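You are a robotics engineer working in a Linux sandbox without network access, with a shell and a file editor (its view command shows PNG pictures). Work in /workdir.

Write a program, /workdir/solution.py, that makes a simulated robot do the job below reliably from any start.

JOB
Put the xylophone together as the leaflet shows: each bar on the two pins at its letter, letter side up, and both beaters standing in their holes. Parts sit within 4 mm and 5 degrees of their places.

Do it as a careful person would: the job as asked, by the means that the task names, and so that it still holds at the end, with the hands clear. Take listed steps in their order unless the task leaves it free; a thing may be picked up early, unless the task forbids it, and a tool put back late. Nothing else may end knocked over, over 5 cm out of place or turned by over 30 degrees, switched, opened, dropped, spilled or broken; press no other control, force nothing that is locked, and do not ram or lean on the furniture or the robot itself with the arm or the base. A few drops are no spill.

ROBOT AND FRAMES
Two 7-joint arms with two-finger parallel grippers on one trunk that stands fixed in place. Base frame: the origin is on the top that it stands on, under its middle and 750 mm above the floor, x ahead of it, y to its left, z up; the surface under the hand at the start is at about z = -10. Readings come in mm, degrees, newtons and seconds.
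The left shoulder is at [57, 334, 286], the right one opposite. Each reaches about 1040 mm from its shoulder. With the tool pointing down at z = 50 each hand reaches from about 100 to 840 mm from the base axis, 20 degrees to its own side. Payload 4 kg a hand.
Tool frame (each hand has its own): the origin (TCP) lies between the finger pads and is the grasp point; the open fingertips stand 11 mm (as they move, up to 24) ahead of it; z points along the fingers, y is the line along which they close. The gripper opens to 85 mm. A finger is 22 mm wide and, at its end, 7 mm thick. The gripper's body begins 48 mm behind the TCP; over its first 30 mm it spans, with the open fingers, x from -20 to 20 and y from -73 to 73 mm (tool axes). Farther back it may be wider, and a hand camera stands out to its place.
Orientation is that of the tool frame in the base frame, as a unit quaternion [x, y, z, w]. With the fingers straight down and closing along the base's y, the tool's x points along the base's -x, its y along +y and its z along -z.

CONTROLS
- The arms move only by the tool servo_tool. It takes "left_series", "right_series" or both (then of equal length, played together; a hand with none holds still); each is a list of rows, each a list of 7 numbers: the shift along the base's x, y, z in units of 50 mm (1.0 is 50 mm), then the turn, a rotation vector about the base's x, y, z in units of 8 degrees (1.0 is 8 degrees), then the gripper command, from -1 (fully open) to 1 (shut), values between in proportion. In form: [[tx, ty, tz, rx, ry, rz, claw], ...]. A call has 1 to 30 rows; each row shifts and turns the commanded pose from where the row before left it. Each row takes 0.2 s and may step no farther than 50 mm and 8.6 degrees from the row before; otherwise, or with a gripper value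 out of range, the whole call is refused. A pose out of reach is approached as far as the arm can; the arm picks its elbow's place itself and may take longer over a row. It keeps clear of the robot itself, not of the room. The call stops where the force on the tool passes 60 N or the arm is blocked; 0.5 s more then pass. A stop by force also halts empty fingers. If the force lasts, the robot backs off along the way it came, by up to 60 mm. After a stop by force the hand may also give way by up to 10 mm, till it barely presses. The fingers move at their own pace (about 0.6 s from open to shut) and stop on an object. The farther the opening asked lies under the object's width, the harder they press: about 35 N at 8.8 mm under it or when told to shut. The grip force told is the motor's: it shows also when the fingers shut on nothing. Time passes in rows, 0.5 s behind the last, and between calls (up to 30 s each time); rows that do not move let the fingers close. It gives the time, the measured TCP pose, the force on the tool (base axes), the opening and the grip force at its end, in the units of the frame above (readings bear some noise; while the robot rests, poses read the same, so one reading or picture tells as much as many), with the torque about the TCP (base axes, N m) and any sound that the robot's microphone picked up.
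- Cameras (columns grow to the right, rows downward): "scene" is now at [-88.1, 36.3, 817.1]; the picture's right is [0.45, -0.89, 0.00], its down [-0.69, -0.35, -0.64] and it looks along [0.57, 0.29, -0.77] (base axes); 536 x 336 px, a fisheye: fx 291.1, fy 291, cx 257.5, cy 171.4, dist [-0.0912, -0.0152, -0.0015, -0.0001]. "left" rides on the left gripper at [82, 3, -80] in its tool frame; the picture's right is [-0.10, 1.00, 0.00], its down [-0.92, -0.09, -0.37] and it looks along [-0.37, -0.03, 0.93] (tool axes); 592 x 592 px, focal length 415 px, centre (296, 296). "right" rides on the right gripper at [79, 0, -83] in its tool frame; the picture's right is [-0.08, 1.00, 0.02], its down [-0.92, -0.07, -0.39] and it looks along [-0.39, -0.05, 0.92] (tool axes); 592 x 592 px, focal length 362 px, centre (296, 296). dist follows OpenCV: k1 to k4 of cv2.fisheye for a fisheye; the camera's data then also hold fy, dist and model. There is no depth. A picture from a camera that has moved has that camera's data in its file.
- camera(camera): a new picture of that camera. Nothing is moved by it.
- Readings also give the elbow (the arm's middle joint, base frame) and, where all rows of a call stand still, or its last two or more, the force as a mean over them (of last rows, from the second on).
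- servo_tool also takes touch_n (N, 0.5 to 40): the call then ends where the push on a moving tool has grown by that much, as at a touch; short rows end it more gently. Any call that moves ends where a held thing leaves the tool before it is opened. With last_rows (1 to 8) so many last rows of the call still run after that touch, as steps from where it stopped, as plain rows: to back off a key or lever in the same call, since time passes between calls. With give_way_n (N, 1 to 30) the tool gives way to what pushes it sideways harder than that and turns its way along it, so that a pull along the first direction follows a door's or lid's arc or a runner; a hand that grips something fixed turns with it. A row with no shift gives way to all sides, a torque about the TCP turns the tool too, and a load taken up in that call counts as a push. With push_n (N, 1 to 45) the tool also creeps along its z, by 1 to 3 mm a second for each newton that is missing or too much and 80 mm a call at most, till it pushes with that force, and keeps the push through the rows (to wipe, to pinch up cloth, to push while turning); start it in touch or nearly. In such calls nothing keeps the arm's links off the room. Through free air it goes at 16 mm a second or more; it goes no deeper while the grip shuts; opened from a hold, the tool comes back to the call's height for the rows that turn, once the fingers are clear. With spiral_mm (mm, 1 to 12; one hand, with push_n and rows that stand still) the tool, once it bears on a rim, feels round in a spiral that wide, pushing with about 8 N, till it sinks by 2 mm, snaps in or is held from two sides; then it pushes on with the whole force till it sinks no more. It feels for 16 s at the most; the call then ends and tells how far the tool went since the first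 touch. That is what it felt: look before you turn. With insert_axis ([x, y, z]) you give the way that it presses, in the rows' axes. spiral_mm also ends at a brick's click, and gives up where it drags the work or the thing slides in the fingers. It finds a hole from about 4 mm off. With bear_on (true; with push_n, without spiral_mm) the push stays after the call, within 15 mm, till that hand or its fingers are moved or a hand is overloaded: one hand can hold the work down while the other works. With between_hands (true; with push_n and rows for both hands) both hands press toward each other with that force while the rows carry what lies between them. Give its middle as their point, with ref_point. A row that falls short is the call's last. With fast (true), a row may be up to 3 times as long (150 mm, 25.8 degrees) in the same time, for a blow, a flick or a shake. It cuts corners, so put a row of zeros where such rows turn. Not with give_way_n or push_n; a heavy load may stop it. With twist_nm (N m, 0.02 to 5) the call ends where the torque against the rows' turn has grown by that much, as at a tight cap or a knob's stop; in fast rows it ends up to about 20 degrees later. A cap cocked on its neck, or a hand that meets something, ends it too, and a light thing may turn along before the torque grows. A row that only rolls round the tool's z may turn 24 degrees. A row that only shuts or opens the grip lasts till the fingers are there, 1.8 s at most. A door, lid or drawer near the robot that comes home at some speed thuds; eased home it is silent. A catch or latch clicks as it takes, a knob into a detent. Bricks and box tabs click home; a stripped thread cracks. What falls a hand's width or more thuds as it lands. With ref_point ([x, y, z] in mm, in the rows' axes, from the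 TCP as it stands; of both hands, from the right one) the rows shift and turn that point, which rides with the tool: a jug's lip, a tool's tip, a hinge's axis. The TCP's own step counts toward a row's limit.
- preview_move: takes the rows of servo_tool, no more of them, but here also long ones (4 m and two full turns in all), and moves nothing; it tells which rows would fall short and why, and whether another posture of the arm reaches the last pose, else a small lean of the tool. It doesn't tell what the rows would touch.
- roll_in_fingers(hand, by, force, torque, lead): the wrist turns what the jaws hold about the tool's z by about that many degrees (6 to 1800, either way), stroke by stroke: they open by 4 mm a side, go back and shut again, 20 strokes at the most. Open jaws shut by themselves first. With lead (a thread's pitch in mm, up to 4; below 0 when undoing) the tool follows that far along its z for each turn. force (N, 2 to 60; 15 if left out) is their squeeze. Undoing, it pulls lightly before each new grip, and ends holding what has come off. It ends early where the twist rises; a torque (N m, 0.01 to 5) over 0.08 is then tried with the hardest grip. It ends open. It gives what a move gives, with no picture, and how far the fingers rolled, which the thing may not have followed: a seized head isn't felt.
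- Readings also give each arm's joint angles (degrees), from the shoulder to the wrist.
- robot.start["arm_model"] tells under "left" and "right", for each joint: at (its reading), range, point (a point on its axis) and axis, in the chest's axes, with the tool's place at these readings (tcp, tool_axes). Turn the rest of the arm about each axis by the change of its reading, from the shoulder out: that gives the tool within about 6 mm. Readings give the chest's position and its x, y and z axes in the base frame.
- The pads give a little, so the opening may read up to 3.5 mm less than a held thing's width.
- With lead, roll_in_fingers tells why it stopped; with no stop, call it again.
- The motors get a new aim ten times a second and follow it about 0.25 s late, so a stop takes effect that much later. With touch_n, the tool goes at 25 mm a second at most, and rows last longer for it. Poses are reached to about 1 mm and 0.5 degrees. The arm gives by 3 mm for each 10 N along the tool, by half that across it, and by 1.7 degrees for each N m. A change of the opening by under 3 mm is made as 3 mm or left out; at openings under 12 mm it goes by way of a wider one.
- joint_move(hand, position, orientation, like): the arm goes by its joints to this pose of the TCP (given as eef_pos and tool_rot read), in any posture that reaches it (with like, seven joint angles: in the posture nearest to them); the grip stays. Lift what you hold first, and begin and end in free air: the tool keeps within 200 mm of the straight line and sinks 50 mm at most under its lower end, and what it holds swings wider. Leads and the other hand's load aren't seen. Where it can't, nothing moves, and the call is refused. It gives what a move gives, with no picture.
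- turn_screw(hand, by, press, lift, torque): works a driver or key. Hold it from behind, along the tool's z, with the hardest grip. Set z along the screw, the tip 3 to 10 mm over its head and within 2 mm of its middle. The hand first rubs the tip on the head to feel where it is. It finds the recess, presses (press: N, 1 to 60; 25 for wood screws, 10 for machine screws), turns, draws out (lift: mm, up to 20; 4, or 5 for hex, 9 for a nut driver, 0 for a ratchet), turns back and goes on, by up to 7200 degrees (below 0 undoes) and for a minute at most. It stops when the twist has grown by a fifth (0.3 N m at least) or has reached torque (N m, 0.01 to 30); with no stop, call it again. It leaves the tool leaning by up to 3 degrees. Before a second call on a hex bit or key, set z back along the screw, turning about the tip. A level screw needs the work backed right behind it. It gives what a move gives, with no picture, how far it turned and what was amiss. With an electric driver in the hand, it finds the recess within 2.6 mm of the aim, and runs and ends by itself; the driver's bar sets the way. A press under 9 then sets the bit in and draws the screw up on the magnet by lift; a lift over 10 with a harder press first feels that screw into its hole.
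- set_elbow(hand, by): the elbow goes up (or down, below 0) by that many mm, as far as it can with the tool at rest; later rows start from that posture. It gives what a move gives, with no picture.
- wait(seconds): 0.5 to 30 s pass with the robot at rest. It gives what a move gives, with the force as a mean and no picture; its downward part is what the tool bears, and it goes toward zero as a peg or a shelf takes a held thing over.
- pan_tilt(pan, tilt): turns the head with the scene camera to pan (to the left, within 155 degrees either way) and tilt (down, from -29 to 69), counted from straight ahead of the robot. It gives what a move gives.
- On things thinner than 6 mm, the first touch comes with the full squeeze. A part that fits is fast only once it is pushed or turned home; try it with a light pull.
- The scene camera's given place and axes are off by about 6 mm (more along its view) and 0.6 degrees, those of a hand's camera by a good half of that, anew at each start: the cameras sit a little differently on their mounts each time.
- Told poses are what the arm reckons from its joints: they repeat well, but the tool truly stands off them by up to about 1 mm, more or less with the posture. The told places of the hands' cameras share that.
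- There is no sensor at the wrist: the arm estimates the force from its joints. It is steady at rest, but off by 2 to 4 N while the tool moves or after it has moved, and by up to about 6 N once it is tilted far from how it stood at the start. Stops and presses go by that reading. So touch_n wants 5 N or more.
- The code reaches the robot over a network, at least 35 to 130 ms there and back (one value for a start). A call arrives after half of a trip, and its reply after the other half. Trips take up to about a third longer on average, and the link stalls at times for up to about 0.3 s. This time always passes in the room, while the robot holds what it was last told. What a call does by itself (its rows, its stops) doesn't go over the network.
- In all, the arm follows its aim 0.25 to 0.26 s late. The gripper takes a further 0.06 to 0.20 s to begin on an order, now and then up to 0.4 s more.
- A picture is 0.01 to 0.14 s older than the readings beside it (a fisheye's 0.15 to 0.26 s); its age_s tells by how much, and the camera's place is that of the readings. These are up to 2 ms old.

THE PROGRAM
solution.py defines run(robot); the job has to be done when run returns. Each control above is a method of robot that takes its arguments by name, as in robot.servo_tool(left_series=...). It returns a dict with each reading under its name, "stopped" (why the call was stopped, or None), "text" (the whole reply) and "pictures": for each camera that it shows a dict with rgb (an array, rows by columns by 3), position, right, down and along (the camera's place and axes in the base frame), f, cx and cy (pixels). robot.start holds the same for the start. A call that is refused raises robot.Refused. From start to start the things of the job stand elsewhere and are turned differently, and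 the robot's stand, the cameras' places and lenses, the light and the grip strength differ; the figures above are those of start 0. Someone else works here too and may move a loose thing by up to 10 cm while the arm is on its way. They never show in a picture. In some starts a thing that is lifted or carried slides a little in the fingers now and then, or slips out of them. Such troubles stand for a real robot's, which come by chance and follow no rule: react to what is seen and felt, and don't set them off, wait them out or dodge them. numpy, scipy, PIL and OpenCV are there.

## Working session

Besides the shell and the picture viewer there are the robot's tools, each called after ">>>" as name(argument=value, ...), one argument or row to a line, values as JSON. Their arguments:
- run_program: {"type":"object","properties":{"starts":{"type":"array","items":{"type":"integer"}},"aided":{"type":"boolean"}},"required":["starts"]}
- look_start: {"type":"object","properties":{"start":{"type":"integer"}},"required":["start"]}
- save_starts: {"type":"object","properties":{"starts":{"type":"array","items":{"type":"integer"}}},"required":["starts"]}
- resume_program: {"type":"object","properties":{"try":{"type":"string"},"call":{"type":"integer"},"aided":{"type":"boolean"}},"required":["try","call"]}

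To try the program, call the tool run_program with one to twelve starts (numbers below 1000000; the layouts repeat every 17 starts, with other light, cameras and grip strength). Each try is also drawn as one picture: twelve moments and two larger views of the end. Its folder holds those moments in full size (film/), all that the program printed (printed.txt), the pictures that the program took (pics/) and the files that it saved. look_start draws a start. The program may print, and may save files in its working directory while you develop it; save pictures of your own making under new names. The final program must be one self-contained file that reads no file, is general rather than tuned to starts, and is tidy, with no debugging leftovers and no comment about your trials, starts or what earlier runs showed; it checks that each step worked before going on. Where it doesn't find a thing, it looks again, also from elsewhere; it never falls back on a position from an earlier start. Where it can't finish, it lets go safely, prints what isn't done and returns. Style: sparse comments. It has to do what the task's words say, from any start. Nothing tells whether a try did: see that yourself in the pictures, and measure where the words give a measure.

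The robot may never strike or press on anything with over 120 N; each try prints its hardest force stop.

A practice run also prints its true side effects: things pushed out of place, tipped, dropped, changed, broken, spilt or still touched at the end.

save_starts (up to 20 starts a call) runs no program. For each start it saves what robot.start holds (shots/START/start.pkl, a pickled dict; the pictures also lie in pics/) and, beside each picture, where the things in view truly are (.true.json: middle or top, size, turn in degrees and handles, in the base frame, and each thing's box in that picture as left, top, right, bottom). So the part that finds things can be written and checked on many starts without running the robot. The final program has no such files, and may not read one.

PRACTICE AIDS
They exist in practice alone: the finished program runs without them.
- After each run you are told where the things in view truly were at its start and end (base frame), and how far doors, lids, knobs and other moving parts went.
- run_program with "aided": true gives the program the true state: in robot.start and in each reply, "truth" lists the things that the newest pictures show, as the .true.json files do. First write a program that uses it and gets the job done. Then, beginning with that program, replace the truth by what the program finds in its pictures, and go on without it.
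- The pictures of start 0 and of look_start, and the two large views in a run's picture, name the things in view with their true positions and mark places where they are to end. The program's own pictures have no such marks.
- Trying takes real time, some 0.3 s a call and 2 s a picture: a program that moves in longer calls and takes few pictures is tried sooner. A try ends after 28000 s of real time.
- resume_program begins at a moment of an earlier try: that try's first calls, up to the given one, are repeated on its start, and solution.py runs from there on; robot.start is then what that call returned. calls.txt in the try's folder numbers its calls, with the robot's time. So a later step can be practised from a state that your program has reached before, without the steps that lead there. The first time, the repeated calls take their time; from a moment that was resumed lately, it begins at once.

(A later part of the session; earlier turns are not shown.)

>>> run_program(
  starts=[5,10,13],
  aided=true,
)

```text
start 5: the program ran to its end; ended at 1585 s after 1397 calls; force stops 0; side effects: none; picture: runs/019_start5/film.png
truly, at the start (base frame, mm): xylophone frame middle [257.0, -107.0, 32.0], turned -86.0 degrees; low c note bar middle [200.0, 208.0, 6.0], turned 88.0 degrees; low d note bar middle [217.0, -432.0, 6.0], turned -83.0 degrees; low e note bar middle [165.0, -607.0, 6.0], turned 87.0 degrees; low f note bar middle [339.0, 214.0, 6.0], turned -176.0 degrees; low g note bar middle [567.0, 147.0, 6.0], turned 80.0 degrees; low a note bar middle [282.0, -376.0, 6.0], turned 99.0 degrees; low h note bar middle [275.0, -547.0, 6.0], turned -102.0 degrees; high c note bar middle [234.0, -499.0, 6.0], turned 78.0 degrees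; high d note bar middle [286.0, 327.0, 6.0], turned 112.0 degrees; high e note bar middle [272.0, 409.0, 6.0], turned 67.0 degrees; high f note bar middle [170.0, 144.0, 6.0], turned 94.0 degrees; high g note bar middle [204.0, 263.0, 6.0], turned 89.0 degrees; beater middle [423.0, -504.0, 18.0], turned 18.0 degrees; beater middle [470.0, -492.0, 8.0], turned -159.0 degrees; leaflet middle [545.0, -149.0, 126.0], turned -71.0 degrees
truly, at the end (base frame, mm): xylophone frame middle [257.0, -107.0, 32.0], turned -86.0 degrees; low c note bar middle [200.0, 208.0, 6.0], turned 88.0 degrees; low d note bar middle [256.0, 38.0, 46.0], turned -86.0 degrees; low e note bar middle [258.0, 5.0, 46.0], turned 94.0 degrees; low f note bar middle [261.0, -27.0, 46.0], turned 94.0 degrees; low g note bar middle [262.0, -58.0, 46.0], turned 94.0 degrees; low a note bar middle [265.0, -90.0, 46.0], turned 95.0 degrees; low h note bar middle [268.0, -122.0, 46.0], turned -86.0 degrees; high c note bar middle [269.0, -155.0, 46.0], turned 94.0 degrees; high d note bar middle [271.0, -188.0, 46.0], turned 94.0 degrees; high e note bar middle [273.0, -218.0, 46.0], turned 94.0 degrees; high f note bar middle [275.0, -252.0, 46.0], turned -86.0 degrees; high g note bar middle [279.0, -284.0, 46.0], turned 94.0 degrees; beater middle [423.0, -507.0, 18.0], turned 18.0 degrees; beater middle [470.0, -492.0, 8.0], turned -159.0 degrees
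Not done: bar C (the frame and the leaflet were not found).
Not done: beater (the frame and the leaflet were not found).
Not done: beater (the frame and the leaflet were not found).

start 10: the program ran to its end; ended at 593 s after 436 calls; force stops 0; side effects: none; picture: runs/019_start10/film.png
truly, at the start (base frame, mm): xylophone frame middle [296.0, 142.0, 25.0], turned -86.0 degrees; low c note bar middle [119.0, 551.0, -2.0], turned -80.0 degrees; low d note bar middle [174.0, -397.0, -2.0], turned -88.0 degrees; low e note bar middle [187.0, 404.0, -2.0], turned 99.0 degrees; low f note bar middle [276.0, -128.0, -2.0], turned -80.0 degrees; low g note bar middle [284.0, -306.0, -2.0], turned 96.0 degrees; low a note bar middle [229.0, 505.0, -2.0], turned 90.0 degrees; low h note bar middle [382.0, 437.0, -2.0], turned -51.0 degrees; high c note bar middle [291.0, -180.0, -2.0], turned 98.0 degrees; high d note bar middle [106.0, -211.0, -2.0], turned 76.0 degrees; high e note bar middle [219.0, 458.0, -2.0], turned -84.0 degrees; high f note bar middle [527.0, 535.0, -2.0], turned 145.0 degrees; high g note bar middle [126.0, 643.0, -2.0], turned -99.0 degrees; beater middle [435.0, -193.0, 10.0], turned -12.0 degrees; beater middle [477.0, -206.0, 10.0], turned 168.0 degrees; leaflet middle [589.0, 164.0, 126.0], turned -92.0 degrees
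truly, at the end (base frame, mm): xylophone frame middle [296.0, 142.0, 25.0], turned -86.0 degrees; low c note bar middle [291.0, 322.0, 38.0], turned -86.0 degrees; low d note bar middle [294.0, 289.0, 38.0], turned -86.0 degrees; low e note bar middle [297.0, 257.0, 38.0], turned 94.0 degrees; low f note bar middle [299.0, 223.0, 38.0], turned -87.0 degrees; low g note bar middle [302.0, 192.0, 38.0], turned 95.0 degrees; low a note bar middle [304.0, 159.0, 38.0], turned 95.0 degrees; low h note bar middle [306.0, 127.0, 38.0], turned -86.0 degrees; high c note bar middle [310.0, 94.0, 38.0], turned 94.0 degrees; high d note bar middle [311.0, 62.0, 38.0], turned 94.0 degrees; high e note bar middle [313.0, 30.0, 38.0], turned -86.0 degrees; high f note bar middle [315.0, -2.0, 38.0], turned 95.0 degrees; high g note bar middle [319.0, -35.0, 38.0], turned -87.0 degrees; beater middle [403.0, 26.0, 96.0], turned -123.0 degrees; beater middle [408.0, -31.0, 96.0], turned 116.0 degrees

start 13: the program ran to its end; ended at 878 s after 580 calls; force stops 0; side effects: gl bar11 was dropped, not set down; picture: runs/019_start13/film.png
truly, at the start (base frame, mm): xylophone frame middle [276.0, -140.0, 28.0], turned 84.0 degrees; low c note bar middle [512.0, 344.0, -2.0], turned -111.0 degrees; low d note bar middle [192.0, -566.0, -2.0], turned 87.0 degrees; low e note bar middle [228.0, -393.0, -2.0], turned 86.0 degrees; low f note bar middle [132.0, -443.0, -2.0], turned 84.0 degrees; low g note bar middle [122.0, -495.0, -2.0], turned -97.0 degrees; low a note bar middle [367.0, 297.0, -2.0], turned -80.0 degrees; low h note bar middle [273.0, 137.0, -2.0], turned -100.0 degrees; high c note bar middle [332.0, 183.0, -2.0], turned 83.0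 degrees; high d note bar middle [159.0, -656.0, -2.0], turned 82.0 degrees; high e note bar middle [586.0, 112.0, -2.0], turned -147.0 degrees; high f note bar middle [461.0, 185.0, -2.0], turned 16.0 degrees; high g note bar middle [293.0, 234.0, -2.0], turned 85.0 degrees; beater middle [426.0, -504.0, 0.0], turned -155.0 degrees; beater middle [476.0, -501.0, 11.0], turned 9.0 degrees; leaflet middle [602.0, -187.0, 122.0], turned -94.0 degrees
truly, at the end (base frame, mm): xylophone frame middle [276.0, -140.0, 28.0], turned 84.0 degrees; low c note bar middle [246.0, -337.0, 43.0], turned -96.0 degrees; low d note bar middle [250.0, -301.0, 43.0], turned 84.0 degrees; low e note bar middle [254.0, -264.0, 43.0], turned 84.0 degrees; low f note bar middle [259.0, -228.0, 43.0], turned 84.0 degrees; low g note bar middle [262.0, -193.0, 43.0], turned -96.0 degrees; low a note bar middle [266.0, -157.0, 43.0], turned -96.0 degrees; low h note bar middle [269.0, -121.0, 43.0], turned -95.0 degrees; high c note bar middle [272.0, -85.0, 43.0], turned 85.0 degrees; high d note bar middle [276.0, -48.0, 43.0], turned 84.0 degrees; high e note bar middle [280.0, -12.0, 43.0], turned -95.0 degrees; high f note bar middle [420.0, 153.0, 4.0], turned 12.0 degrees; high g note bar middle [287.0, 60.0, 43.0], turned 84.0 degrees; beater middle [188.0, 70.0, 107.0], turned 150.0 degrees; beater middle [180.0, 8.0, 107.0], turned -177.0 degrees
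Not done: bar f (it was not found).
```

```bash
cd /workdir && python3 dev/ev.py 019 | uniq -f3 | cut -c1-160 | head -70; tail -qn1 runs/019_*/log.txt
```

```text
019_start5 t=1585]  BAD C 151 frame moved 0.8 bars<=2.9 beaters [(232.7, 90), (235.0, 87)] nudges -2
     BAR C v014 TROUBLE it is not where it was seen
     BAR G v119 TROUBLE it did not go onto its pins
     BEATER 1 v175 TROUBLE its hole is not where it was
     BEATER 1 v183 TROUBLE the frame and the leaflet were not found
     BEATER UP 0 v279 TROUBLE the frame and the leaflet were not found
     BEATER UP 0 v285 TROUBLE the frame and the leaflet were not found
     BEATER UP 0 v291 TROUBLE the frame and the leaflet were not found
     BEATER UP 0 v297 TROUBLE the frame and the leaflet were not found
     BEATER UP 0 v303 TROUBLE the frame and the leaflet were not found
     BEATER UP 0 v309 TROUBLE the frame and the leaflet were not found
     BEATER UP 0 v315 TROUBLE the frame and the leaflet were not found
     BEATER UP 0 v321 TROUBLE the frame and the leaflet were not found
     BEATER UP 1 v327 TROUBLE the frame and the leaflet were not found
     BEATER UP 1 v333 TROUBLE the frame and the leaflet were not found
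     BEATER UP 1 v339 TROUBLE the frame and the leaflet were not found
     BEATER UP 1 v345 TROUBLE the frame and the leaflet were not found
     BEATER UP 1 v351 TROUBLE the frame and the leaflet were not found
     BEATER UP 1 v357 TROUBLE the frame and the leaflet were not found
     BEATER UP 1 v363 TROUBLE the frame and the leaflet were not found
     BEATER UP 1 v369 TROUBLE the frame and the leaflet were not found
     BAR C v375 TROUBLE the frame and the leaflet were not found
     BEATER UP 0 v429 TROUBLE the frame and the leaflet were not found
     BEATER UP 0 v435 TROUBLE the frame and the leaflet were not found
     BEATER UP 0 v441 TROUBLE the frame and the leaflet were not found
     BEATER UP 0 v447 TROUBLE the frame and the leaflet were not found
     BEATER UP 0 v453 TROUBLE the frame and the leaflet were not found
     BEATER UP 0 v459 TROUBLE the frame and the leaflet were not found
     BEATER UP 0 v465 TROUBLE the frame and the leaflet were not found
     BEATER UP 0 v471 TROUBLE the frame and the leaflet were not found
     BEATER UP 1 v477 TROUBLE the frame and the leaflet were not found
     BEATER UP 1 v483 TROUBLE the frame and the leaflet were not found
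     BEATER UP 1 v489 TROUBLE the frame and the leaflet were not found
     BEATER UP 1 v495 TROUBLE the frame and the leaflet were not found
     BEATER UP 1 v501 TROUBLE the frame and the leaflet were not found
     BEATER UP 1 v507 TROUBLE the frame and the leaflet were not found
     BEATER UP 1 v513 TROUBLE the frame and the leaflet were not found
     BEATER UP 1 v519 TROUBLE the frame and the leaflet were not found
019_start10 t=588]  frame moved 0.8 bars<=2.9 beaters [(1.7, 0), (2.3, 0)] nudges 1
     BAR D v018 bar_relayings
019_start13 t=873]  BAD f 192 frame moved 0.2 bars<=2.0 beaters [(3.3, 1), (1.7, 0)] nudges 4
     BAR E v023 draggings
     BAR f v069 !! 485.80 stopped in row 7 (left hand): the held thing left the tool; the commanded pose is now the measured o
     BAR f v069 TROUBLE stopped in row 7 (left hand): the held thing left the tool; the commanded pose is now the measured one
     BAR f v083 TROUBLE it was not found
cpu 23.11 rss 456
cpu 44.51 rss 456
cpu 156.94 rss 463
```

```bash
cd /workdir && grep -v "beater fit" runs/019_start5/log.txt | sed -n 1,48p | cut -c1-170; grep -B14 -A16 "did not go onto" runs/019_start5/log.txt | cut -c1-170;  grep -B8 -A16 "its hole is not" runs/019_start5/log.txt | cut -c1-170
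```

```text
   elbow [  12.7   29.5   53.2   79.   -23.4   82.8 -140.3] [   0.4   25.2   30.8   78.5  -12.8   79.7 -149.6]
  [v000 scene t=18]
  [v001 scene t=20]
overview 0.99 [ 272.67 -113.43   -5.  ] -85.66 0.94 0.82 [ 561.87 -153.53   -5.  ]
  [v002 left t=25]
  [v003 left t=28]
  [v004 left t=34]
   elbow [  71.6   34.4  -31.9   82.5   40.2   82.4 -126.9] [  74.5   33.4  -26.6   82.6   37.6   80.9 -124.9]
  [v005 left t=40]
   elbow [ 48.1  51.5 -46.6  48.9  31.2 101.6 -17.2] [ 56.1  46.9 -21.6  49.1  14.2  98.2  -8. ]
  [v006 left t=44]
  [v007 left t=49]
   elbow [ 14.7  37.8 -41.6  81.   -0.9  71.1  94.3] [ 24.2  33.6 -23.6  81.4 -12.3  72.1 103.7]
  [v008 right t=62]
  [v009 right t=64]
  [v010 right t=69]
   elbow [ -0.1  39.2 -76.2  94.   31.8  88.1 -35.4] [ 24.6  21.1 -27.3  94.9   8.6  78.5  -8.6]
  [v011 right t=76]
  [v012 right t=78]
  [v013 right t=83]
calibrated 8 [ 257.27 -107.72   -1.35] -86.13 96.09 230
   sees F(-0.4) G(-0.2) d(-0.1) e(-0.3) g(-0.1)
   beaters []
   sees C(-0.2) F(-0.1,moved 2.7) d(-0.0,moved 2.7) e(-0.0,moved 2.7) f(-0.2) g(-0.3,moved 2.2)
   beaters []
   sees A(-0.1) H(-0.3)
   beaters [array([ 420.3 , -504.26,   14.64]), array([ 468.71, -492.5 ,    6.07])]
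   rest 0.81 [ 426.74 -511.17   -1.35] 99.42
   sees D(-0.8) E(-0.3) A(-0.4,moved 2.6) H(-0.3,moved 2.6) c(-0.4)
   beaters [array([ 423.49, -504.4 ,   14.59]), array([ 471.83, -492.91,    5.49])]
   rest 0.78 [ 427.91 -511.62   -1.35] 100.23
BAR C
   grasp right cost 2.24 hold [ 0.   -0.   13.05] 0.00 open 36.02 goal [253.27  72.1   52.46] [ 0. -0. -1.]
   mountings
  [v014 right t=92]
   sees f(1.2,moved 1.1) g(1.1,moved 2.5)
TROUBLE it is not where it was seen
  [v015 scene t=92]
  [v016 right t=92]
   elbow [ 94.   44.   34.7  78.  -25.7  66.  -58.5] [ 83.9  41.4  15.4  77.4 -11.4  62.7 -68.9]
  [v017 right t=104]
   sees A(-0.5,moved 2.4) H(-0.2,moved 2.4)
   beaters [array([ 420.25, -504.43,   12.86]), array([ 469.08, -492.82,    6.35])]
   rest 0.80 [ 425.91 -511.47   -1.35] 98.57
   unwind right [ 75.5 -10.2  94.3  95.8   2.9  62.7  19.8]
  [v018 right t=113]
   sees D(-0.6,moved 0.1) E(-0.3,moved 0.1) A(-0.3,moved 2.1) H(-0.1,moved 2.2) c(-0.1,moved 0.2)
   beaters [array([ 423.47, -504.56,   13.93]), array([ 471.6 , -492.99,    5.74])]
   gap -0.22 [-1.7 -0.5  0.8] [ 24.6  41.5   2.8 112.8  23.3   6.4 -35.4]
  [v117 left t=633]
   held fit [-0.57  0.41  3.86 -0.01  0.07 -0.05] 70 64
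   frame [ 0.27 -0.71  0.62] 0.09 79
   error [ -0.29  -0.78 -17.96  -0.28  -0.4  -17.38]
  [v118 left t=634]
   held fit [-0.35 -0.52  0.19  0.01  0.06 -0.1 ] 100 61
   frame [ 5.27 -0.01  0.71] -0.10 66
   error [ 0.22 -5.11  0.19  0.23 -4.84 -0.05]
  [v119 left t=635]
   held fit [ 0.01 -0.01 -0.29  0.01 -0.21  0.05] 101 64
   frame [-0.02 -0.1   0.22] 0.05 64
   error [-0.24 -0.49  0.39 -0.24 -0.94 -0.  ]
   down True [ 0.39  0.54 28.48] 15.26 [-0.4 -0.9 -0.1]
TROUBLE it did not go onto its pins
  [v120 scene t=637]
  [v121 left t=637]
  [v122 scene t=660]
  [v123 scene t=661]
overview 0.79 [ 266.33 -110.13   -1.35] -84.34 0.96 0.82 [ 558.82 -152.49   -1.35]
   elbow [ 46.4 -27.4  63.6  90.8  24.6 101.5 -35.7] [ 26.  -13.5  64.4  90.8  12.1  95.5 -16.4]
   elbow [ 26.  -13.5  64.4  90.8  12.1  95.5 -16.4] [ 15.2  -9.6  59.3  90.8   8.2  94.6 -10.8]
  [v124 right t=671]
   frame [-6.34  1.03 -0.34] 0.03 267
  [v125 right t=676]
   sees A(-0.2,moved 2.5) H(-0.5,moved 2.4)
   beater fit [ 0.52  0.68 -1.56 -0.   -0.04  0.32] [38 59 12]
   beater fit [ 0.8  -0.29 -5.99 -0.   -1.97 -0.24] [40 78 15]
   beaters [array([ 419.81, -504.06,   13.38]), array([ 468.5 , -492.48,    6.53])]
   rest 0.81 [ 425.73 -511.26   -1.35] 98.40
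  [v126 right t=679]
   beater fit [ 1.84  0.18  0.45  0.   -0.38  0.21] [34 68 15]
   gap -0.41 [0.  0.5 1.7] [ 10.3  37.3  28.8 129.2  -0.3   6.9 119.8]
   elbow [ 12.7  32.6  31.6 128.4   1.5  12.5 119.5] [  8.8  31.6  26.1 128.2  15.5  13.  105.6]
  [v174 right t=943]
   beater fit [ 1.87  0.15  0.1  -0.   -0.07  0.16] [37 59 15]
  [v175 right t=945]
   beater fit [ 0.12 -0.23 -0.14 -0.   -0.   -0.  ] [33 46  2]
   socket [ 2.87  1.62 -0.  ] [7]
TROUBLE its hole is not where it was
  [v176 scene t=945]
  [v177 right t=945]
  [v178 scene t=967]
  [v179 scene t=969]
overview 0.47 [ 267.59 -107.82   -1.35] -85.88 0.96 0.81 [ 558.68 -152.75   -1.35]
  [v180 scene t=971]
  [v181 scene t=973]
overview 0.47 [ 269.1  -107.7    -1.35] -85.55 0.96 0.80 [ 559.42 -152.46   -1.35]
  [v182 scene t=975]
  [v183 scene t=976]
overview 0.46 [ 266.78 -107.35   -1.35] -85.55 0.96 0.82 [ 557.97 -152.99   -1.35]
TROUBLE the frame and the leaflet were not found
  [v184 scene t=978]
  [v185 scene t=980]
overview 0.47 [ 267.78 -108.61   -1.35] -85.73 0.96 0.82 [ 558.55 -152.28   -1.35]
  [v186 scene t=982]
```

```bash
cd /workdir && cat src/b_view.py src/d_bars.py; cat dev/t1.py
```

```text
# ---------------------------------------------------------------- pictures

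def sample(image, pixels, mode=cv2.INTER_LINEAR):
    flat = np.asarray(pixels, np.float32).reshape(-1, 2)
    padded = np.pad(flat, ((0, 1024 - len(flat) % 1024), (0, 0))).reshape(-1, 1024, 2)
    values = cv2.remap(image, padded, None, mode, borderMode=cv2.BORDER_REPLICATE)
    return values.reshape((-1,) + image.shape[2:])[:len(flat)].reshape(pixels.shape[:-1] + image.shape[2:])


def ramp(value, width):
    return np.clip(value / width, -1, 1)


class Camera:
    """The measured error of a camera's mount, and the levels that tell bars and board from the table in its colours."""

    def __init__(self, name):
        self.name, self.mount, self.wood, self.green = name, np.zeros(6), None, None


class View:
    """A picture with the pose from which it was taken."""

    def __init__(self, source, data):
        self.source, self.rgb, self.dist = source, data["rgb"].astype(np.float32), data.get("dist")
        axes = Rotation.from_matrix(np.c_[data["right"], data["down"], data["along"]]).as_matrix()
        self.told = Pose(data["position"], axes)
        self.camera = self.told.nudged(source.mount)
        self.focal = np.array([data["f"], data.get("fy", data["f"])])
        self.centre = np.array([data["cx"], data["cy"]]) - 0.5
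        self.smooth = cv2.GaussianBlur(self.rgb, (0, 0), 1.0)
        r, g, b = cv2.split(self.smooth + 5)
        self.light = self.rgb.mean(2)
        self.green_excess = g - r
        self.redness, self.yellowness = np.log(r / g), np.log(g / b)
        self.warmth = self.redness + 0.4 * self.yellowness
        self.tones = np.dstack([np.log(r + g + b) / 2, 2 * self.redness, 2 * self.yellowness])

    def green_level(self, board):
        """The redness below which a pixel counts as green, from points of which a good part lie on the board."""
        q = self.project(board)
        return np.percentile(sample(self.redness, q[self.shows(q)]), 8) + 0.22 if self.shows(q).any() else -9

    def wooden(self, pixels):
        return sample(self.warmth, pixels) > self.source.wood

    def ground(self, z, step, count):
        """A square lattice on the level z, where the camera looks."""
        middle = self.camera.p + self.camera.R[:, 2] * (self.camera.p[2] - z)
        span = step * np.arange(-count, count + 1)
        return lattice(middle[0] + span, middle[1] + span, z)[:, :, 0]

    def project(self, P, camera=None):
        camera = camera or self.camera
        q = (P - camera.p) @ camera.R
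        if self.dist is None:
            return q[..., :2] / np.maximum(q[..., 2:], 1.0) * self.focal + self.centre
        angle = np.arctan2(np.hypot(q[..., :1], q[..., 1:2]), q[..., 2:])
        bent = angle * np.polyval([*self.dist[::-1], 1], angle ** 2)
        return unit(q[..., :2]) * bent * self.focal + self.centre

    def ray(self, pixel):
        return unit(self.camera.R @ np.r_[(pixel - self.centre) / self.focal, 1.0])

    def shows(self, pixels, margin=5):
        return ((pixels > margin) & (pixels < np.array(self.light.shape[::-1]) - 1 - margin)).all(-1)

    def read(self, image, P):
        return sample(image, self.project(P))

    def edges(self, image, pose, outline, reach):
        """Where `image` rises (or, in colour, changes) most steeply across each (point, tangent, outward) of an outline."""
        P, tangent, outward = outline
        q = self.project(pose(P))
        n = unit((self.project(pose(P + 0.1 * tangent)) - q)[:, ::-1] * [1, -1])
        n *= np.sign(((self.project(pose(P + 0.1 * outward)) - q) * n).sum(1, keepdims=True))
        offsets = np.arange(-reach - 1, reach + 1.01, 0.5)
        profile = sample(image, q[:, None] + n[:, None] * offsets[:, None], cv2.INTER_CUBIC)
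        slope = profile[:, 2:] - profile[:, :-2]
        slope = np.linalg.norm(slope, axis=2) if image.ndim == 3 else slope
        before, here, after = slope[:, :-2], slope[:, 1:-1], slope[:, 2:]
        peaks = np.where((here > before) & (here >= after), here, 0)
        best = np.arange(len(q)), peaks.argmax(1)
        fine = 0.25 * (before - after)[best] / np.minimum((before - 2 * here + after)[best], -1e-6)
        found = q + n * (offsets[best[1] + 2] + np.clip(fine, -0.5, 0.5))[:, None]
        return found, n, peaks[best] * self.shows(found) * self.shows(q)


class Match:
    """Points of a thing, in groups, with the pixels at which a view shows them and the directions in which those are sure."""

    def __init__(self, view):
        self.view, self.groups = view, []

    def add(self, model, pixels, normals, good):
        self.groups.append(np.c_[model, pixels, normals][good])

    def errors(self, group, pose, camera=None):
        return ((self.view.project(pose(group[:, :3]), camera) - group[:, 3:5]) * group[:, 5:]).sum(1)

    def residuals(self, pose, camera=None):
        return self.errors(np.vstack(self.groups), pose, camera)

    def support(self, pose):
        return [int((np.abs(self.errors(group, pose)) < 1.3).sum()) for group in self.groups]


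def segment(start, end, outward, count):
    start, end = np.array(start, float), np.array(end, float)
    return np.stack([np.linspace(start, end, count), np.tile(unit(end - start), (count, 1)),
                     np.tile(outward, (count, 1))])


def search_on_table(score, model, table, area, yaw_ranges, scales):
    """The best score of the model's points among upright poses within these bounds, and that pose."""
    def cost(x):
        R = turn(np.outer(x[2], UP)) * x[3][:, None, None]
        return -score(model @ R.transpose(0, 2, 1) + np.c_[x[0], x[1], np.full(x.shape[1], table)][:, None])

    best = min((differential_evolution(cost, [*area, yaws, scales], popsize=40, maxiter=70, tol=1e-3, seed=0, polish=False,
                                       vectorized=True, updating="deferred") for yaws in yaw_ranges), key=lambda found: found.fun)
    return -best.fun, Pose([*best.x[:2], table], turn(best.x[2] * UP), best.x[3])


# ---------------------------------------------------------------- bars
# A bar's own axes: origin in the middle of its upper face, x along it, z out of that face.

def holes_of(k):
    return points([-HOLE_OFFSET[k], HOLE_OFFSET[k]], 0, -BAR_HEIGHT)


def table_warmth(view, frame):
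    P = frame(points(np.r_[-480:-240:12, 240:480:12], np.arange(-150, 150, 12), 0))
    q = view.project(P)
    q = q[view.shows(q)]
    light = sample(view.light, q)
    return np.median(sample(view.warmth, q[light >= np.median(light)]))


def find_holes(view, z, scale):
    """Points on the level z where a small dark disc lies in bar-coloured wood."""
    step = 0.5 if view.camera.p[2] - z < 260 else 0.9
    plane = view.ground(z, step, 450)
    q = view.project(plane)
    red = sample(view.rgb[..., 0], q, cv2.INTER_CUBIC) + 8
    soft = cv2.GaussianBlur(red, (0, 0), 1.2 / step)
    radius = int(round(7 * scale / step))
    ring = cv2.circle(np.zeros((2 * radius + 1,) * 2, np.uint8), (radius, radius), radius, 1)
    depth = 1 - soft / cv2.erode(soft, ring)
    wooden = cv2.erode((view.wooden(q) & view.shows(q, 1)).astype(np.uint8), ring, borderValue=0)
    holes = []
    for i, j in np.argwhere((depth > 0.2) & (wooden > 0) & (depth == cv2.dilate(depth, np.ones_like(ring)))):
        box = np.s_[i - radius:i + radius + 1, j - radius:j + radius + 1]
        around = np.median(red[box][ring > 0])
        near = np.linalg.norm(plane[box] - plane[i, j], axis=2) < 6.5 * scale
        weight = np.clip((around - red[box]) / (around - soft[i, j]) - 0.3, 0, 0.3) * near
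        holes.append(np.average(plane[box].reshape(-1, 3), 0, weight.ravel()))
    return holes


def bar_likeness(view, bar, k):
    """Share of the face that has the bars' colour, and share of the surroundings that has not."""
    half = BAR_LENGTH[k] / 2
    face = points(np.linspace(3 - half, half - 3, 30), [-10, 0, 10], 0)
    plain = (face[:, 1] != 0) | ((np.abs(face[:, 0]) > 13) & (np.abs(np.abs(face[:, 0]) - HOLE_OFFSET[k]) > 6))
    q = view.project(bar(face[plain]))
    seen = view.shows(q)
    if seen.mean() < 0.7:
        return 0.0, 0.0
    around = np.vstack([points(np.linspace(-half, half, 10), [-16, 16], 0), points([-half - 4, half + 4], [-8, -4, 0, 4, 8], 0)])
    outside = view.wooden(view.project(bar(around))) & view.wooden(view.project(bar(around - BAR_HEIGHT * UP)))
    return view.wooden(q[seen]).mean(), 1 - outside.mean()


def shows_letter(view, bar):
    patch = view.read(view.light, bar(points(np.linspace(-14, 14, 40), np.linspace(-9, 9, 26), 0)))
    return np.percentile(patch, 97) > 1.25 * np.median(patch) + 5


def find_bars(view, z, scale):
    """The bars that lie level with their upper face at z, by note; the spacing of the holes tells it."""
    holes, pairs = find_holes(view, z, scale), []
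    for (i, a), (j, b) in itertools.combinations(enumerate(holes), 2):
        misfit = np.abs(np.linalg.norm(b - a) / scale - 2 * HOLE_OFFSET)
        k = int(misfit.argmin())
        if misfit[k] < 1.7:
            bar = Pose((a + b) / 2, turn(heading(b - a) * UP), scale)
            face, around = bar_likeness(view, bar, k)
            if face > 0.85 and around > 0.5:
                pairs.append((face + around, {i, j}, k, bar))
                bar.dbg = (np.linalg.norm(b - a) / scale - 2 * HOLE_OFFSET[k], face, around)  #D
    bars, used = {}, set()
    for _, ends, k, bar in sorted(pairs, key=lambda pair: -pair[0]):
        if not ends & used and k not in bars:
            bars[k] = bar
            used |= ends
    return bars


def bar_outline(k, eye):
    """Edges of a bar against its surroundings as seen from `eye` in its own axes, and its holes' rims."""
    half = np.array([BAR_LENGTH[k], BAR_WIDTH, BAR_HEIGHT]) / 2
    middle, axes, edges = -half[2] * UP, np.eye(3), []
    for (i, j), a, b in itertools.product(((1, 2), (0, 2)), (1, -1), (1, -1)):
        facing = [sign * (eye - middle)[axis] > half[axis] for axis, sign in ((i, a), (j, b))]
        if facing[0] != facing[1]:
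            corner, run = middle + a * half * axes[i] + b * half * axes[j], (half - 2.5) * axes[1 - i]
            edges.append(segment(corner - run, corner + run, a * axes[i] + b * axes[j], 60 if i else 10))
    rim = circle(32)
    rims = [np.stack([rim * HOLE_RADIUS + [x, 0, 0], np.cross(UP, rim), rim]) for x in (HOLE_OFFSET[k], -HOLE_OFFSET[k])]
    return np.concatenate(edges, 1), np.concatenate(rims, 1)


class BarMatch(Match):
    """Edges and hole rims of a bar found in a view near where they are expected."""

    def __init__(self, view, bar, k, reach):
        super().__init__(view)
        border, rims = bar_outline(k, bar.inverse()(view.camera.p))
        red, green = view.smooth[..., 0], view.smooth[..., 1]
        found, n, strength = view.edges(green * np.exp(view.source.wood - 0.2) - red, bar, border, reach)
        inner, outer = sample(view.warmth, np.stack([found - 3 * n, found + 3 * n]))
        self.add(border[0], found, n, (strength > 1.5) & (inner > np.maximum(view.source.wood, outer + 0.1)))
        found, n, strength = view.edges(red, bar, rims, reach)
        inner, outer = sample(red, np.stack([found - 2.5 * n, found + 2.5 * n]))
        self.add(rims[0], found, n, (strength > 2) & (inner < 0.75 * outer))


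def fit_held_bar(view, expected, k):
    """The bar between the jaws, where it may have slid or swung; None if it isn't seen."""
    hole = np.array([HOLE_OFFSET[k], 0, 0])
    along = np.linspace(-35, 55, 14)
    model = np.vstack([hole + 2 * circle(8), hole + 5.5 * circle(8), 2 * circle(8) - hole, 6 * circle(8) - hole,
                       points(along, [-11, 11], 0), points(along, [-14.5, 14.5], 0)])
    slips = points(np.arange(-30, 30.1, 1.5), np.arange(-10, 6.1, 2), np.arange(-30, 30.1, 2))
    P = model @ turn(slips[:, 2:] * [0, 1, 0]).transpose(0, 2, 1) + (slips[:, [0, 0, 1]] * [1, 0, 1])[:, None]
    q = view.project(expected(P))
    red = sample(view.smooth[..., 0], q[:, :32]).reshape(-1, 2, 2, 8) + 8
    holes = ramp(1 - red[:, :, 0] / red[:, :, 1], 0.35) * view.shows(q[:, :32], 0).reshape(-1, 2, 2, 8).all(2)
    wooden = ramp(sample(view.warmth, q[:, 32:]) - view.source.wood - 0.1, 0.15).reshape(-1, 2, 28).mean(2)
    score = holes.mean(2) @ [1, 0.5] + (wooden[:, 0] - wooden[:, 1]) / 2 - np.abs(slips) @ [0.002, 0.004, 0.003]
    slip = slips[score.argmax()]
    x = np.array([slip[0], 0, slip[1], 0, slip[2], 0])
    for reach in (10, 8, 6, 4, 3, 3):
        match = BarMatch(view, expected.nudged(x), k, reach)
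        x = robust_step(lambda y: match.residuals(expected.nudged(y)), x, [20, 2, 10, 0.3, 20, 2], reach / 3)
    border, rims = match.support(expected.nudged(x))
    log("   held fit", x, border, rims)  #D
    return expected.nudged(x) if border >= 30 and rims >= 14 else None


def is_seated(view, slot, k):
    x = np.zeros(6)
    for reach in (7, 5, 3, 2):
        match = BarMatch(view, slot.nudged(x), k, reach)
        x = robust_step(lambda y: match.residuals(slot.nudged(y)), x, [1.5, 1.5, 1, 0.1, 0.5, 1.5], reach / 3)
    bar = slot.nudged(x)
    log("   seated", x, match.support(bar), bar_likeness(view, bar, k)[0], shows_letter(view, bar))  #D
    return (sum(match.support(bar)) >= 40 and apart(bar, slot, holes_of(k)) < 4.5
            and bar_likeness(view, bar, k)[0] > 0.8 and shows_letter(view, bar))


import sys,pickle,glob,time,os; sys.path.insert(0,'dev')
import lib
from lib import *
from layouts import things
def cal(run):
    cams={n:Camera(n) for n in ('scene','left','right')}
    if os.path.exists(run+'/cal2.pk'):
        p,R,sc,M=pickle.load(open(run+'/cal2.pk','rb'))
        for n in M: cams[n].mount=M[n]
        return Pose(p,R,sc),cams,None
    d=pickle.load(open(run+'/cal.pk','rb'))
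    for n,c in d['cams'].items(): cams[n].__dict__.update(c)
    return Pose(*d['frame']),cams,Pose(*d['leaflet'])
def load(f,cams):
    c,o,l=pickle.load(open(f,'rb')); v=View(cams[c],o['pictures'][c]); v.readings=l
    if c!='scene': v.tool=Pose(l[c+'_eef_pos'],Rotation.from_quat(l[c+'_tool_rot']).as_matrix())
    return v
def overlay(v,matches,poses,box,k):
    x0,y0,x1,y1=[int(a) for a in box]; x0=max(x0,0); y0=max(y0,0)
    im=cv2.resize(v.rgb[y0:y1,x0:x1,::-1].astype(np.uint8),None,fx=k,fy=k,interpolation=cv2.INTER_CUBIC)
    for m,p in zip(matches,poses):
        for g in m.groups:
            for a,b in zip(g[:,3:5],v.project(p(g[:,:3]))):
                cv2.circle(im,tuple(np.round((a-[x0,y0]+.5)*k-.5).astype(int)),1,(255,0,0),-1); cv2.circle(im,tuple(np.round((b-[x0,y0]+.5)*k-.5).astype(int)),1,(0,255,0),-1)
    return im
def sheet(ims,cols,out='dev/m.png'):
    H=max(i.shape[0] for i in ims);W=max(i.shape[1] for i in ims)
    ims=[cv2.copyMakeBorder(i,0,H-i.shape[0],0,W-i.shape[1],0) for i in ims]
    while len(ims)%cols: ims.append(ims[0]*0)
    cv2.imwrite(out,np.vstack([np.hstack(ims[i:i+cols]) for i in range(0,len(ims),cols)]))
```

```bash
cd /workdir && cat src/c_frame.py; cat dev/pm.py; grep -v "beater\|rest\|elbow" runs/019_start5/log.txt | sed -n 28,75p | cut -c1-110; R=runs/019_start5; python3 dev/pm.py dev/m.png 3 592 $R/v014.pkl $R/v118.pkl $R/v175.pkl
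```

```text
# ---------------------------------------------------------------- frame and leaflet

def rail_point(k, side, z):
    return np.array([SLOT_X[0] + 34.0 * k, SLOT_Y + side * (HOLE_OFFSET[0] - 2.208 * k), z])


def spot_frame(view, table, scales):
    """Rough pose of the frame from its pattern of green, and how well that matches (up to 1)."""
    slots = np.linspace(0, 11, 16)
    green = np.vstack([points(np.linspace(-212, 212, 20), [-92, SLOT_Y], BOARD_TOP),
                       points(np.linspace(-212, 85, 16), [92, 110], BOARD_TOP),
                       points(SLOT_X + 17, -111, BOARD_TOP), points([-213, 213], [-105, -80, 0, 15], BOARD_TOP)])
    other = np.vstack([[rail_point(k, side, 30) for k in slots for side in (1, -1)],
                       points(np.linspace(115, 205, 8), 102, 45),
                       points(np.linspace(-212, 212, 16), [-130, 130], 8),
                       points([-233, 233], np.linspace(-110, 110, 9), 8)])
    level = view.green_level(points(np.arange(120, 460, 12), np.arange(-360, 360, 12), table))

    def score(P):
        q = view.project(P)
        seen = ramp(level - sample(view.redness, q), 0.1) * view.shows(q)
        return (seen[:, :len(green)].mean(1) - seen[:, len(green):].mean(1)) / 2

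    return search_on_table(score, np.vstack([green, other]), table, [(130, 480), (-330, 330)], [(-140, -40), (40, 140)], scales)


def spot_leaflet(view, frame):
    """Pose of the middle of the leaflet's lower edge: its paper is less warm than what lies around."""
    along, rise = np.linspace(-0.46, 0.46, 12), np.linspace(0.06, 0.94, 9)

    def border(gap):
        flat = np.vstack([points(along, [-1.4 * gap, 1 + 1.4 * gap], 0), points([-0.5 - gap, 0.5 + gap], rise, 0)])
        return flat[:, [0, 1, 1]] * [LEAFLET_WIDTH, LEAFLET_HEIGHT * LEAFLET_SLOPE, LEAFLET_HEIGHT]

    def score(P):
        warmth = view.read(view.redness + view.yellowness, P).reshape(len(P), 4, -1)
        paper = np.median(warmth[:, :2], axis=(1, 2), keepdims=True)
        warm = ramp(warmth - paper - 0.1, 0.1)
        return (warm[:, 2:] - warm[:, :2]).mean((1, 2)) / 2

    x, y, table = frame.p
    return search_on_table(score, np.vstack([border(gap) for gap in (-0.05, -0.012, 0.015, 0.05)]), table,
                           [(x + 60, x + 400), (y - 240, y + 240)], [(-125, -55)], (0.85, 1.15))


def frame_outline(eye, filled):
    """The frame's edges against its green board, as seen from `eye` in the frame's own axes."""
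    parts = []
    for side in (1, -1):
        if eye[1] * side < BOARD_Y:
            parts.append(segment([-212, side * BOARD_Y, BOARD_TOP], [212, side * BOARD_Y, BOARD_TOP], [0, -side, 0], 16))
        if eye[0] * side < BOARD_X:
            parts.append(segment([side * BOARD_X, -110, BOARD_TOP], [side * BOARD_X, 85, BOARD_TOP], [-side, 0, 0], 12))
        for flank in (1, -1):
            beside = (eye[1] - rail_point((eye[0] - SLOT_X[0]) / 34, side, 0)[1]) * flank
            if not -25 < beside < 15:
                half, z = (RAIL_FOOT, BOARD_TOP) if beside > 0 else (RAIL_CROWN, RAIL_TOP)
                out = np.array([0, flank, 0])
                parts.append(segment(rail_point(-0.3, side, z) + half * out, rail_point(11.3, side, z) + half * out, out, 80))
        for k in set(range(12)) - set(filled):
            sight = rail_point(k, side, RAIL_TOP) - eye
            lowest = RAIL_TOP - 9 * sight[2] / max(abs(sight[1]), 1)
            across = unit(np.cross(UP, sight))
            for out in (across, -across) if lowest < 58 else ():
                parts.append(segment(rail_point(k, side, lowest) + PIN_RADIUS * out,
                                     rail_point(k, side, 63) + PIN_RADIUS * out, out, 5))
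    z = BOARD_TOP if eye[0] < BLOCK_X[0] else BLOCK_TOP
    parts.append(segment([BLOCK_X[0], 94, z], [BLOCK_X[0], 112, z], [-1, 0, 0], 8))
    z = BOARD_TOP if eye[1] < BLOCK_Y[0] else BLOCK_TOP
    parts.append(segment([110, BLOCK_Y[0], z], [200, BLOCK_Y[0], z], [0, -1, 0], 20))
    return np.concatenate(parts, 1)


def find_mark(view, pose, at, dark):
    """Pixel of the middle of the dark hole or light letter near a point of a level face, or None."""
    steps = np.linspace(-14, 14, 81)
    patch = at + lattice(steps, steps, 0)[:, :, 0]
    q = view.project(pose(patch))
    if not view.shows(q, 0).all():
        return None
    image = sample(view.light, q, cv2.INTER_CUBIC) * (-1 if dark else 1)
    ground, peak = np.median(image[:, 20:-20]), np.percentile(image[15:-15, 20:-20], 97)
    above = image - ground - (0.5 if dark else 0.3) * (peak - ground)
    _, labels, stats, _ = cv2.connectedComponentsWithStats((above > 0).astype(np.uint8))
    inside = (stats[:, :2] > 0).all(1) & (stats[:, :2] + stats[:, 2:4] < 81).all(1) & (stats[:, 4] > 15)
    blob = inside[labels]
    if peak - ground < 25 or blob.sum() < (570 if dark else 200):
        return None
    return view.project(pose(np.average(patch[blob], 0, None if dark else above[blob])))


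def board_green(view, frame):
    return view.green_level(frame(points(np.arange(-210, 211, 10), np.arange(-110, 111, 10), BOARD_TOP)))


class FrameMatch(Match):
    """Edges, letters and sockets of the frame found in a view near where they are expected."""

    def __init__(self, view, frame, reach, filled=()):
        super().__init__(view)
        outline = frame_outline(frame.inverse()(view.camera.p), filled)
        found, n, strength = view.edges(view.green_excess, frame, outline, reach)
        outer, inner = sample(view.redness, np.stack([found + 3 * n, found - 2.5 * n]))
        self.add(outline[0], found, n, (strength > 2.5) & (outer < view.source.green) & (inner > view.source.green))
        for at in np.vstack([LETTERS, SOCKETS]):
            pixel = find_mark(view, frame, at, dark=at[2] > BOARD_TOP)
            if pixel is not None:
                self.add([at, at], [pixel, pixel], 2.5 * np.eye(2), [True, True])


def fit_socket(view, frame, socket):
    """The frame, shifted so that this socket's rim lies where the view shows it; None if it isn't seen."""
    def shifted(x):
        return frame.shifted(frame.R @ x)

    outline = np.stack([SOCKETS[socket] + SOCKET_RADIUS * circle(40), np.cross(UP, circle(40)), circle(40)])
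    shifts = points(np.arange(-7, 7.1), np.arange(-7, 7.1), 0)
    inner, outer = (view.read(view.light, frame(outline[0] + by * outline[2] + shifts[:, None])) + 5 for by in (-2, 2))
    x = shifts[ramp(1 - inner / outer, 0.3).mean(1).argmax()]
    for reach in (4, 3, 2):
        found, n, strength = view.edges(view.light, shifted(x), outline, reach)
        match = Match(view)
        match.add(outline[0], found, n, strength > 4)
        x = robust_step(lambda y: match.residuals(shifted(y)), x, [10, 10, 0.01], reach / 3)
    log("   socket", x, match.support(shifted(x)))  #D
    return shifted(x) if match.support(shifted(x))[0] >= 22 else None


def slid(frame, x):
    return frame.nudged(np.r_[x[:3], 0, 0, x[3]])


def calibrate(views, frame):
    """Fits the frame's pose and scale together with the mounts of both hand cameras."""
    def unpack(x):
        fitted = slid(frame, x)
        fitted.scale += x[4] / 100
        mounts = dict(zip(SIDE, x[5:17].reshape(2, 6)))
        return fitted, mounts, [v.told.nudged(mounts[v.source.name] + own) for v, own in zip(views, x[17:].reshape(-1, 6))]

    def residuals(x):
        fitted, _, cameras = unpack(x)
        return np.concatenate([match.residuals(fitted, camera) for match, camera in zip(matches, cameras)])

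    sigma = [30, 30, 30, 10, 10] + ([3] * 3 + [0.4] * 3) * 2 + ([0.25] * 3 + [0.03] * 3) * len(views)
    x, fitted = np.zeros(len(sigma)), frame
    for reach in (24, 20, 16, 12, 9, 6, 4, 3, 2, 2):
        matches = [FrameMatch(view, fitted, reach) for view in views]
        x = robust_step(residuals, x, sigma, reach / 3)
        fitted, mounts, cameras = unpack(x)
        for view, camera in zip(views, cameras):
            view.camera = camera
    return fitted, mounts, min(sum(match.support(fitted)) for match in matches)


def refit_frame(view, frame, filled, doubt):
    """The frame as one view shows it, up to about `doubt` mm from `frame`, and the fit's support."""
    x = np.zeros(4)
    for reach in np.ceil(np.geomspace(3 * doubt, 2, 7)):
        match = FrameMatch(view, slid(frame, x), reach, filled)
        x = robust_step(lambda y: match.residuals(slid(frame, y)), x, [doubt, doubt, 0.6, doubt / 5], reach / 3)
    return slid(frame, x), sum(match.support(slid(frame, x)))


import sys,cv2,numpy as np,pickle
out=sys.argv[1]; cols=int(sys.argv[2]); sz=int(sys.argv[3]); ims=[]
for f in sys.argv[4:]:
    if f.endswith('pkl'):
        c,o,l=pickle.load(open(f,'rb')); im=o['pictures'][c]['rgb'][:,:,::-1].copy()
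    else: im=cv2.imread(f)
    k=sz/max(im.shape[:2]); im=cv2.resize(im,None,fx=k,fy=k,interpolation=cv2.INTER_CUBIC if k>1 else cv2.INTER_AREA)
    cv2.putText(im,f.replace('runs/','').replace('pics/',''),(5,15),0,.45,(255,0,255)); ims.append(im)
H=max(i.shape[0] for i in ims);W=max(i.shape[1] for i in ims)
ims=[cv2.copyMakeBorder(i,0,H-i.shape[0],0,W-i.shape[1],0) for i in ims]
while len(ims)%cols: ims.append(ims[0]*0)
cv2.imwrite(out,np.vstack([np.hstack(ims[i:i+cols]) for i in range(0,len(ims),cols)]))
  [v016 right t=92]
  [v017 right t=104]
   sees A(-0.5,moved 2.4) H(-0.2,moved 2.4)
   unwind right [ 75.5 -10.2  94.3  95.8   2.9  62.7  19.8]
  [v018 right t=113]
   sees D(-0.6,moved 0.1) E(-0.3,moved 0.1) A(-0.3,moved 2.1) H(-0.1,moved 2.2) c(-0.1,moved 0.2)
  [v019 left t=122]
   sees F(-0.4,moved 2.6) G(0.2,moved 0.9) d(-0.2,moved 2.6) e(-0.2,moved 2.6) g(0.0,moved 3.0)
  [v020 left t=125]
   sees C(-0.3) F(-0.2,moved 2.8) d(-0.2,moved 2.8) e(-0.2,moved 2.7) f(-0.3,moved 1.2) g(-0.4,moved 2.7)
   grasp right cost 2.24 hold [ 0.   -0.   13.05] 0.00 open 36.02 goal [253.27  72.1   52.46] [ 0. -0. -1.]
   mountings
  [v021 right t=137]
   sees g(1.0,moved 2.7)
TROUBLE it is not where it was seen
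  [v022 scene t=137]
  [v023 right t=137]
  [v024 right t=149]
   sees A(-0.3,moved 2.5) H(-0.3,moved 2.4)
  [v025 right t=153]
   sees D(-0.2,moved 0.3) E(-0.3,moved 0.2) A(-0.5,moved 2.6) H(-0.2,moved 2.6) c(-0.2,moved 0.3)
  [v026 left t=161]
   sees F(-0.4,moved 3.0) G(0.1,moved 0.5) d(-0.2,moved 3.1) e(-0.4,moved 3.0) g(-0.2,moved 3.2)
  [v027 left t=164]
   sees C(-0.3) F(-0.1,moved 2.9) d(-0.3,moved 2.7) e(-0.2,moved 2.9) f(-0.2,moved 0.1) g(0.0,moved 2.8)
   grasp right cost 2.24 hold [ 0.   -0.   13.05] 0.00 open 36.02 goal [253.27  72.1   52.46] [ 0. -0. -1.]
   mountings
  [v028 right t=177]
   sees f(1.1,moved 0.9) g(0.9,moved 2.6)
TROUBLE it is not where it was seen
  [v029 scene t=177]
  [v030 right t=177]
  [v031 right t=188]
   sees A(-0.4,moved 2.3) H(-0.5,moved 2.5)
  [v032 right t=190]
   sees D(-0.3,moved 0.2) E(-0.2,moved 0.3) A(-0.4,moved 2.2) H(-0.3,moved 2.3) c(-0.3,moved 0.3)
  [v033 left t=199]
   sees F(-0.5,moved 2.5) G(-0.3,moved 0.4) d(-0.3,moved 2.4) e(-0.3,moved 2.3) g(-0.2,moved 3.1)
  [v034 left t=202]
   sees C(-0.2) F(-0.3,moved 2.4) d(-0.2,moved 2.4) e(-0.2,moved 2.4) f(-0.3,moved 0.9) g(-0.5,moved 2.2)
   grasp right cost 2.24 hold [ 0.   -0.   13.05] 0.00 open 36.02 goal [253.27  72.1   52.46] [ 0. -0. -1.]
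   mountings
  [v035 right t=214]
   sees f(1.0,moved 0.6) g(1.0,moved 2.2)
TROUBLE it is not where it was seen
  [v036 scene t=214]
  [v037 right t=214]
  [v038 right t=225]
```

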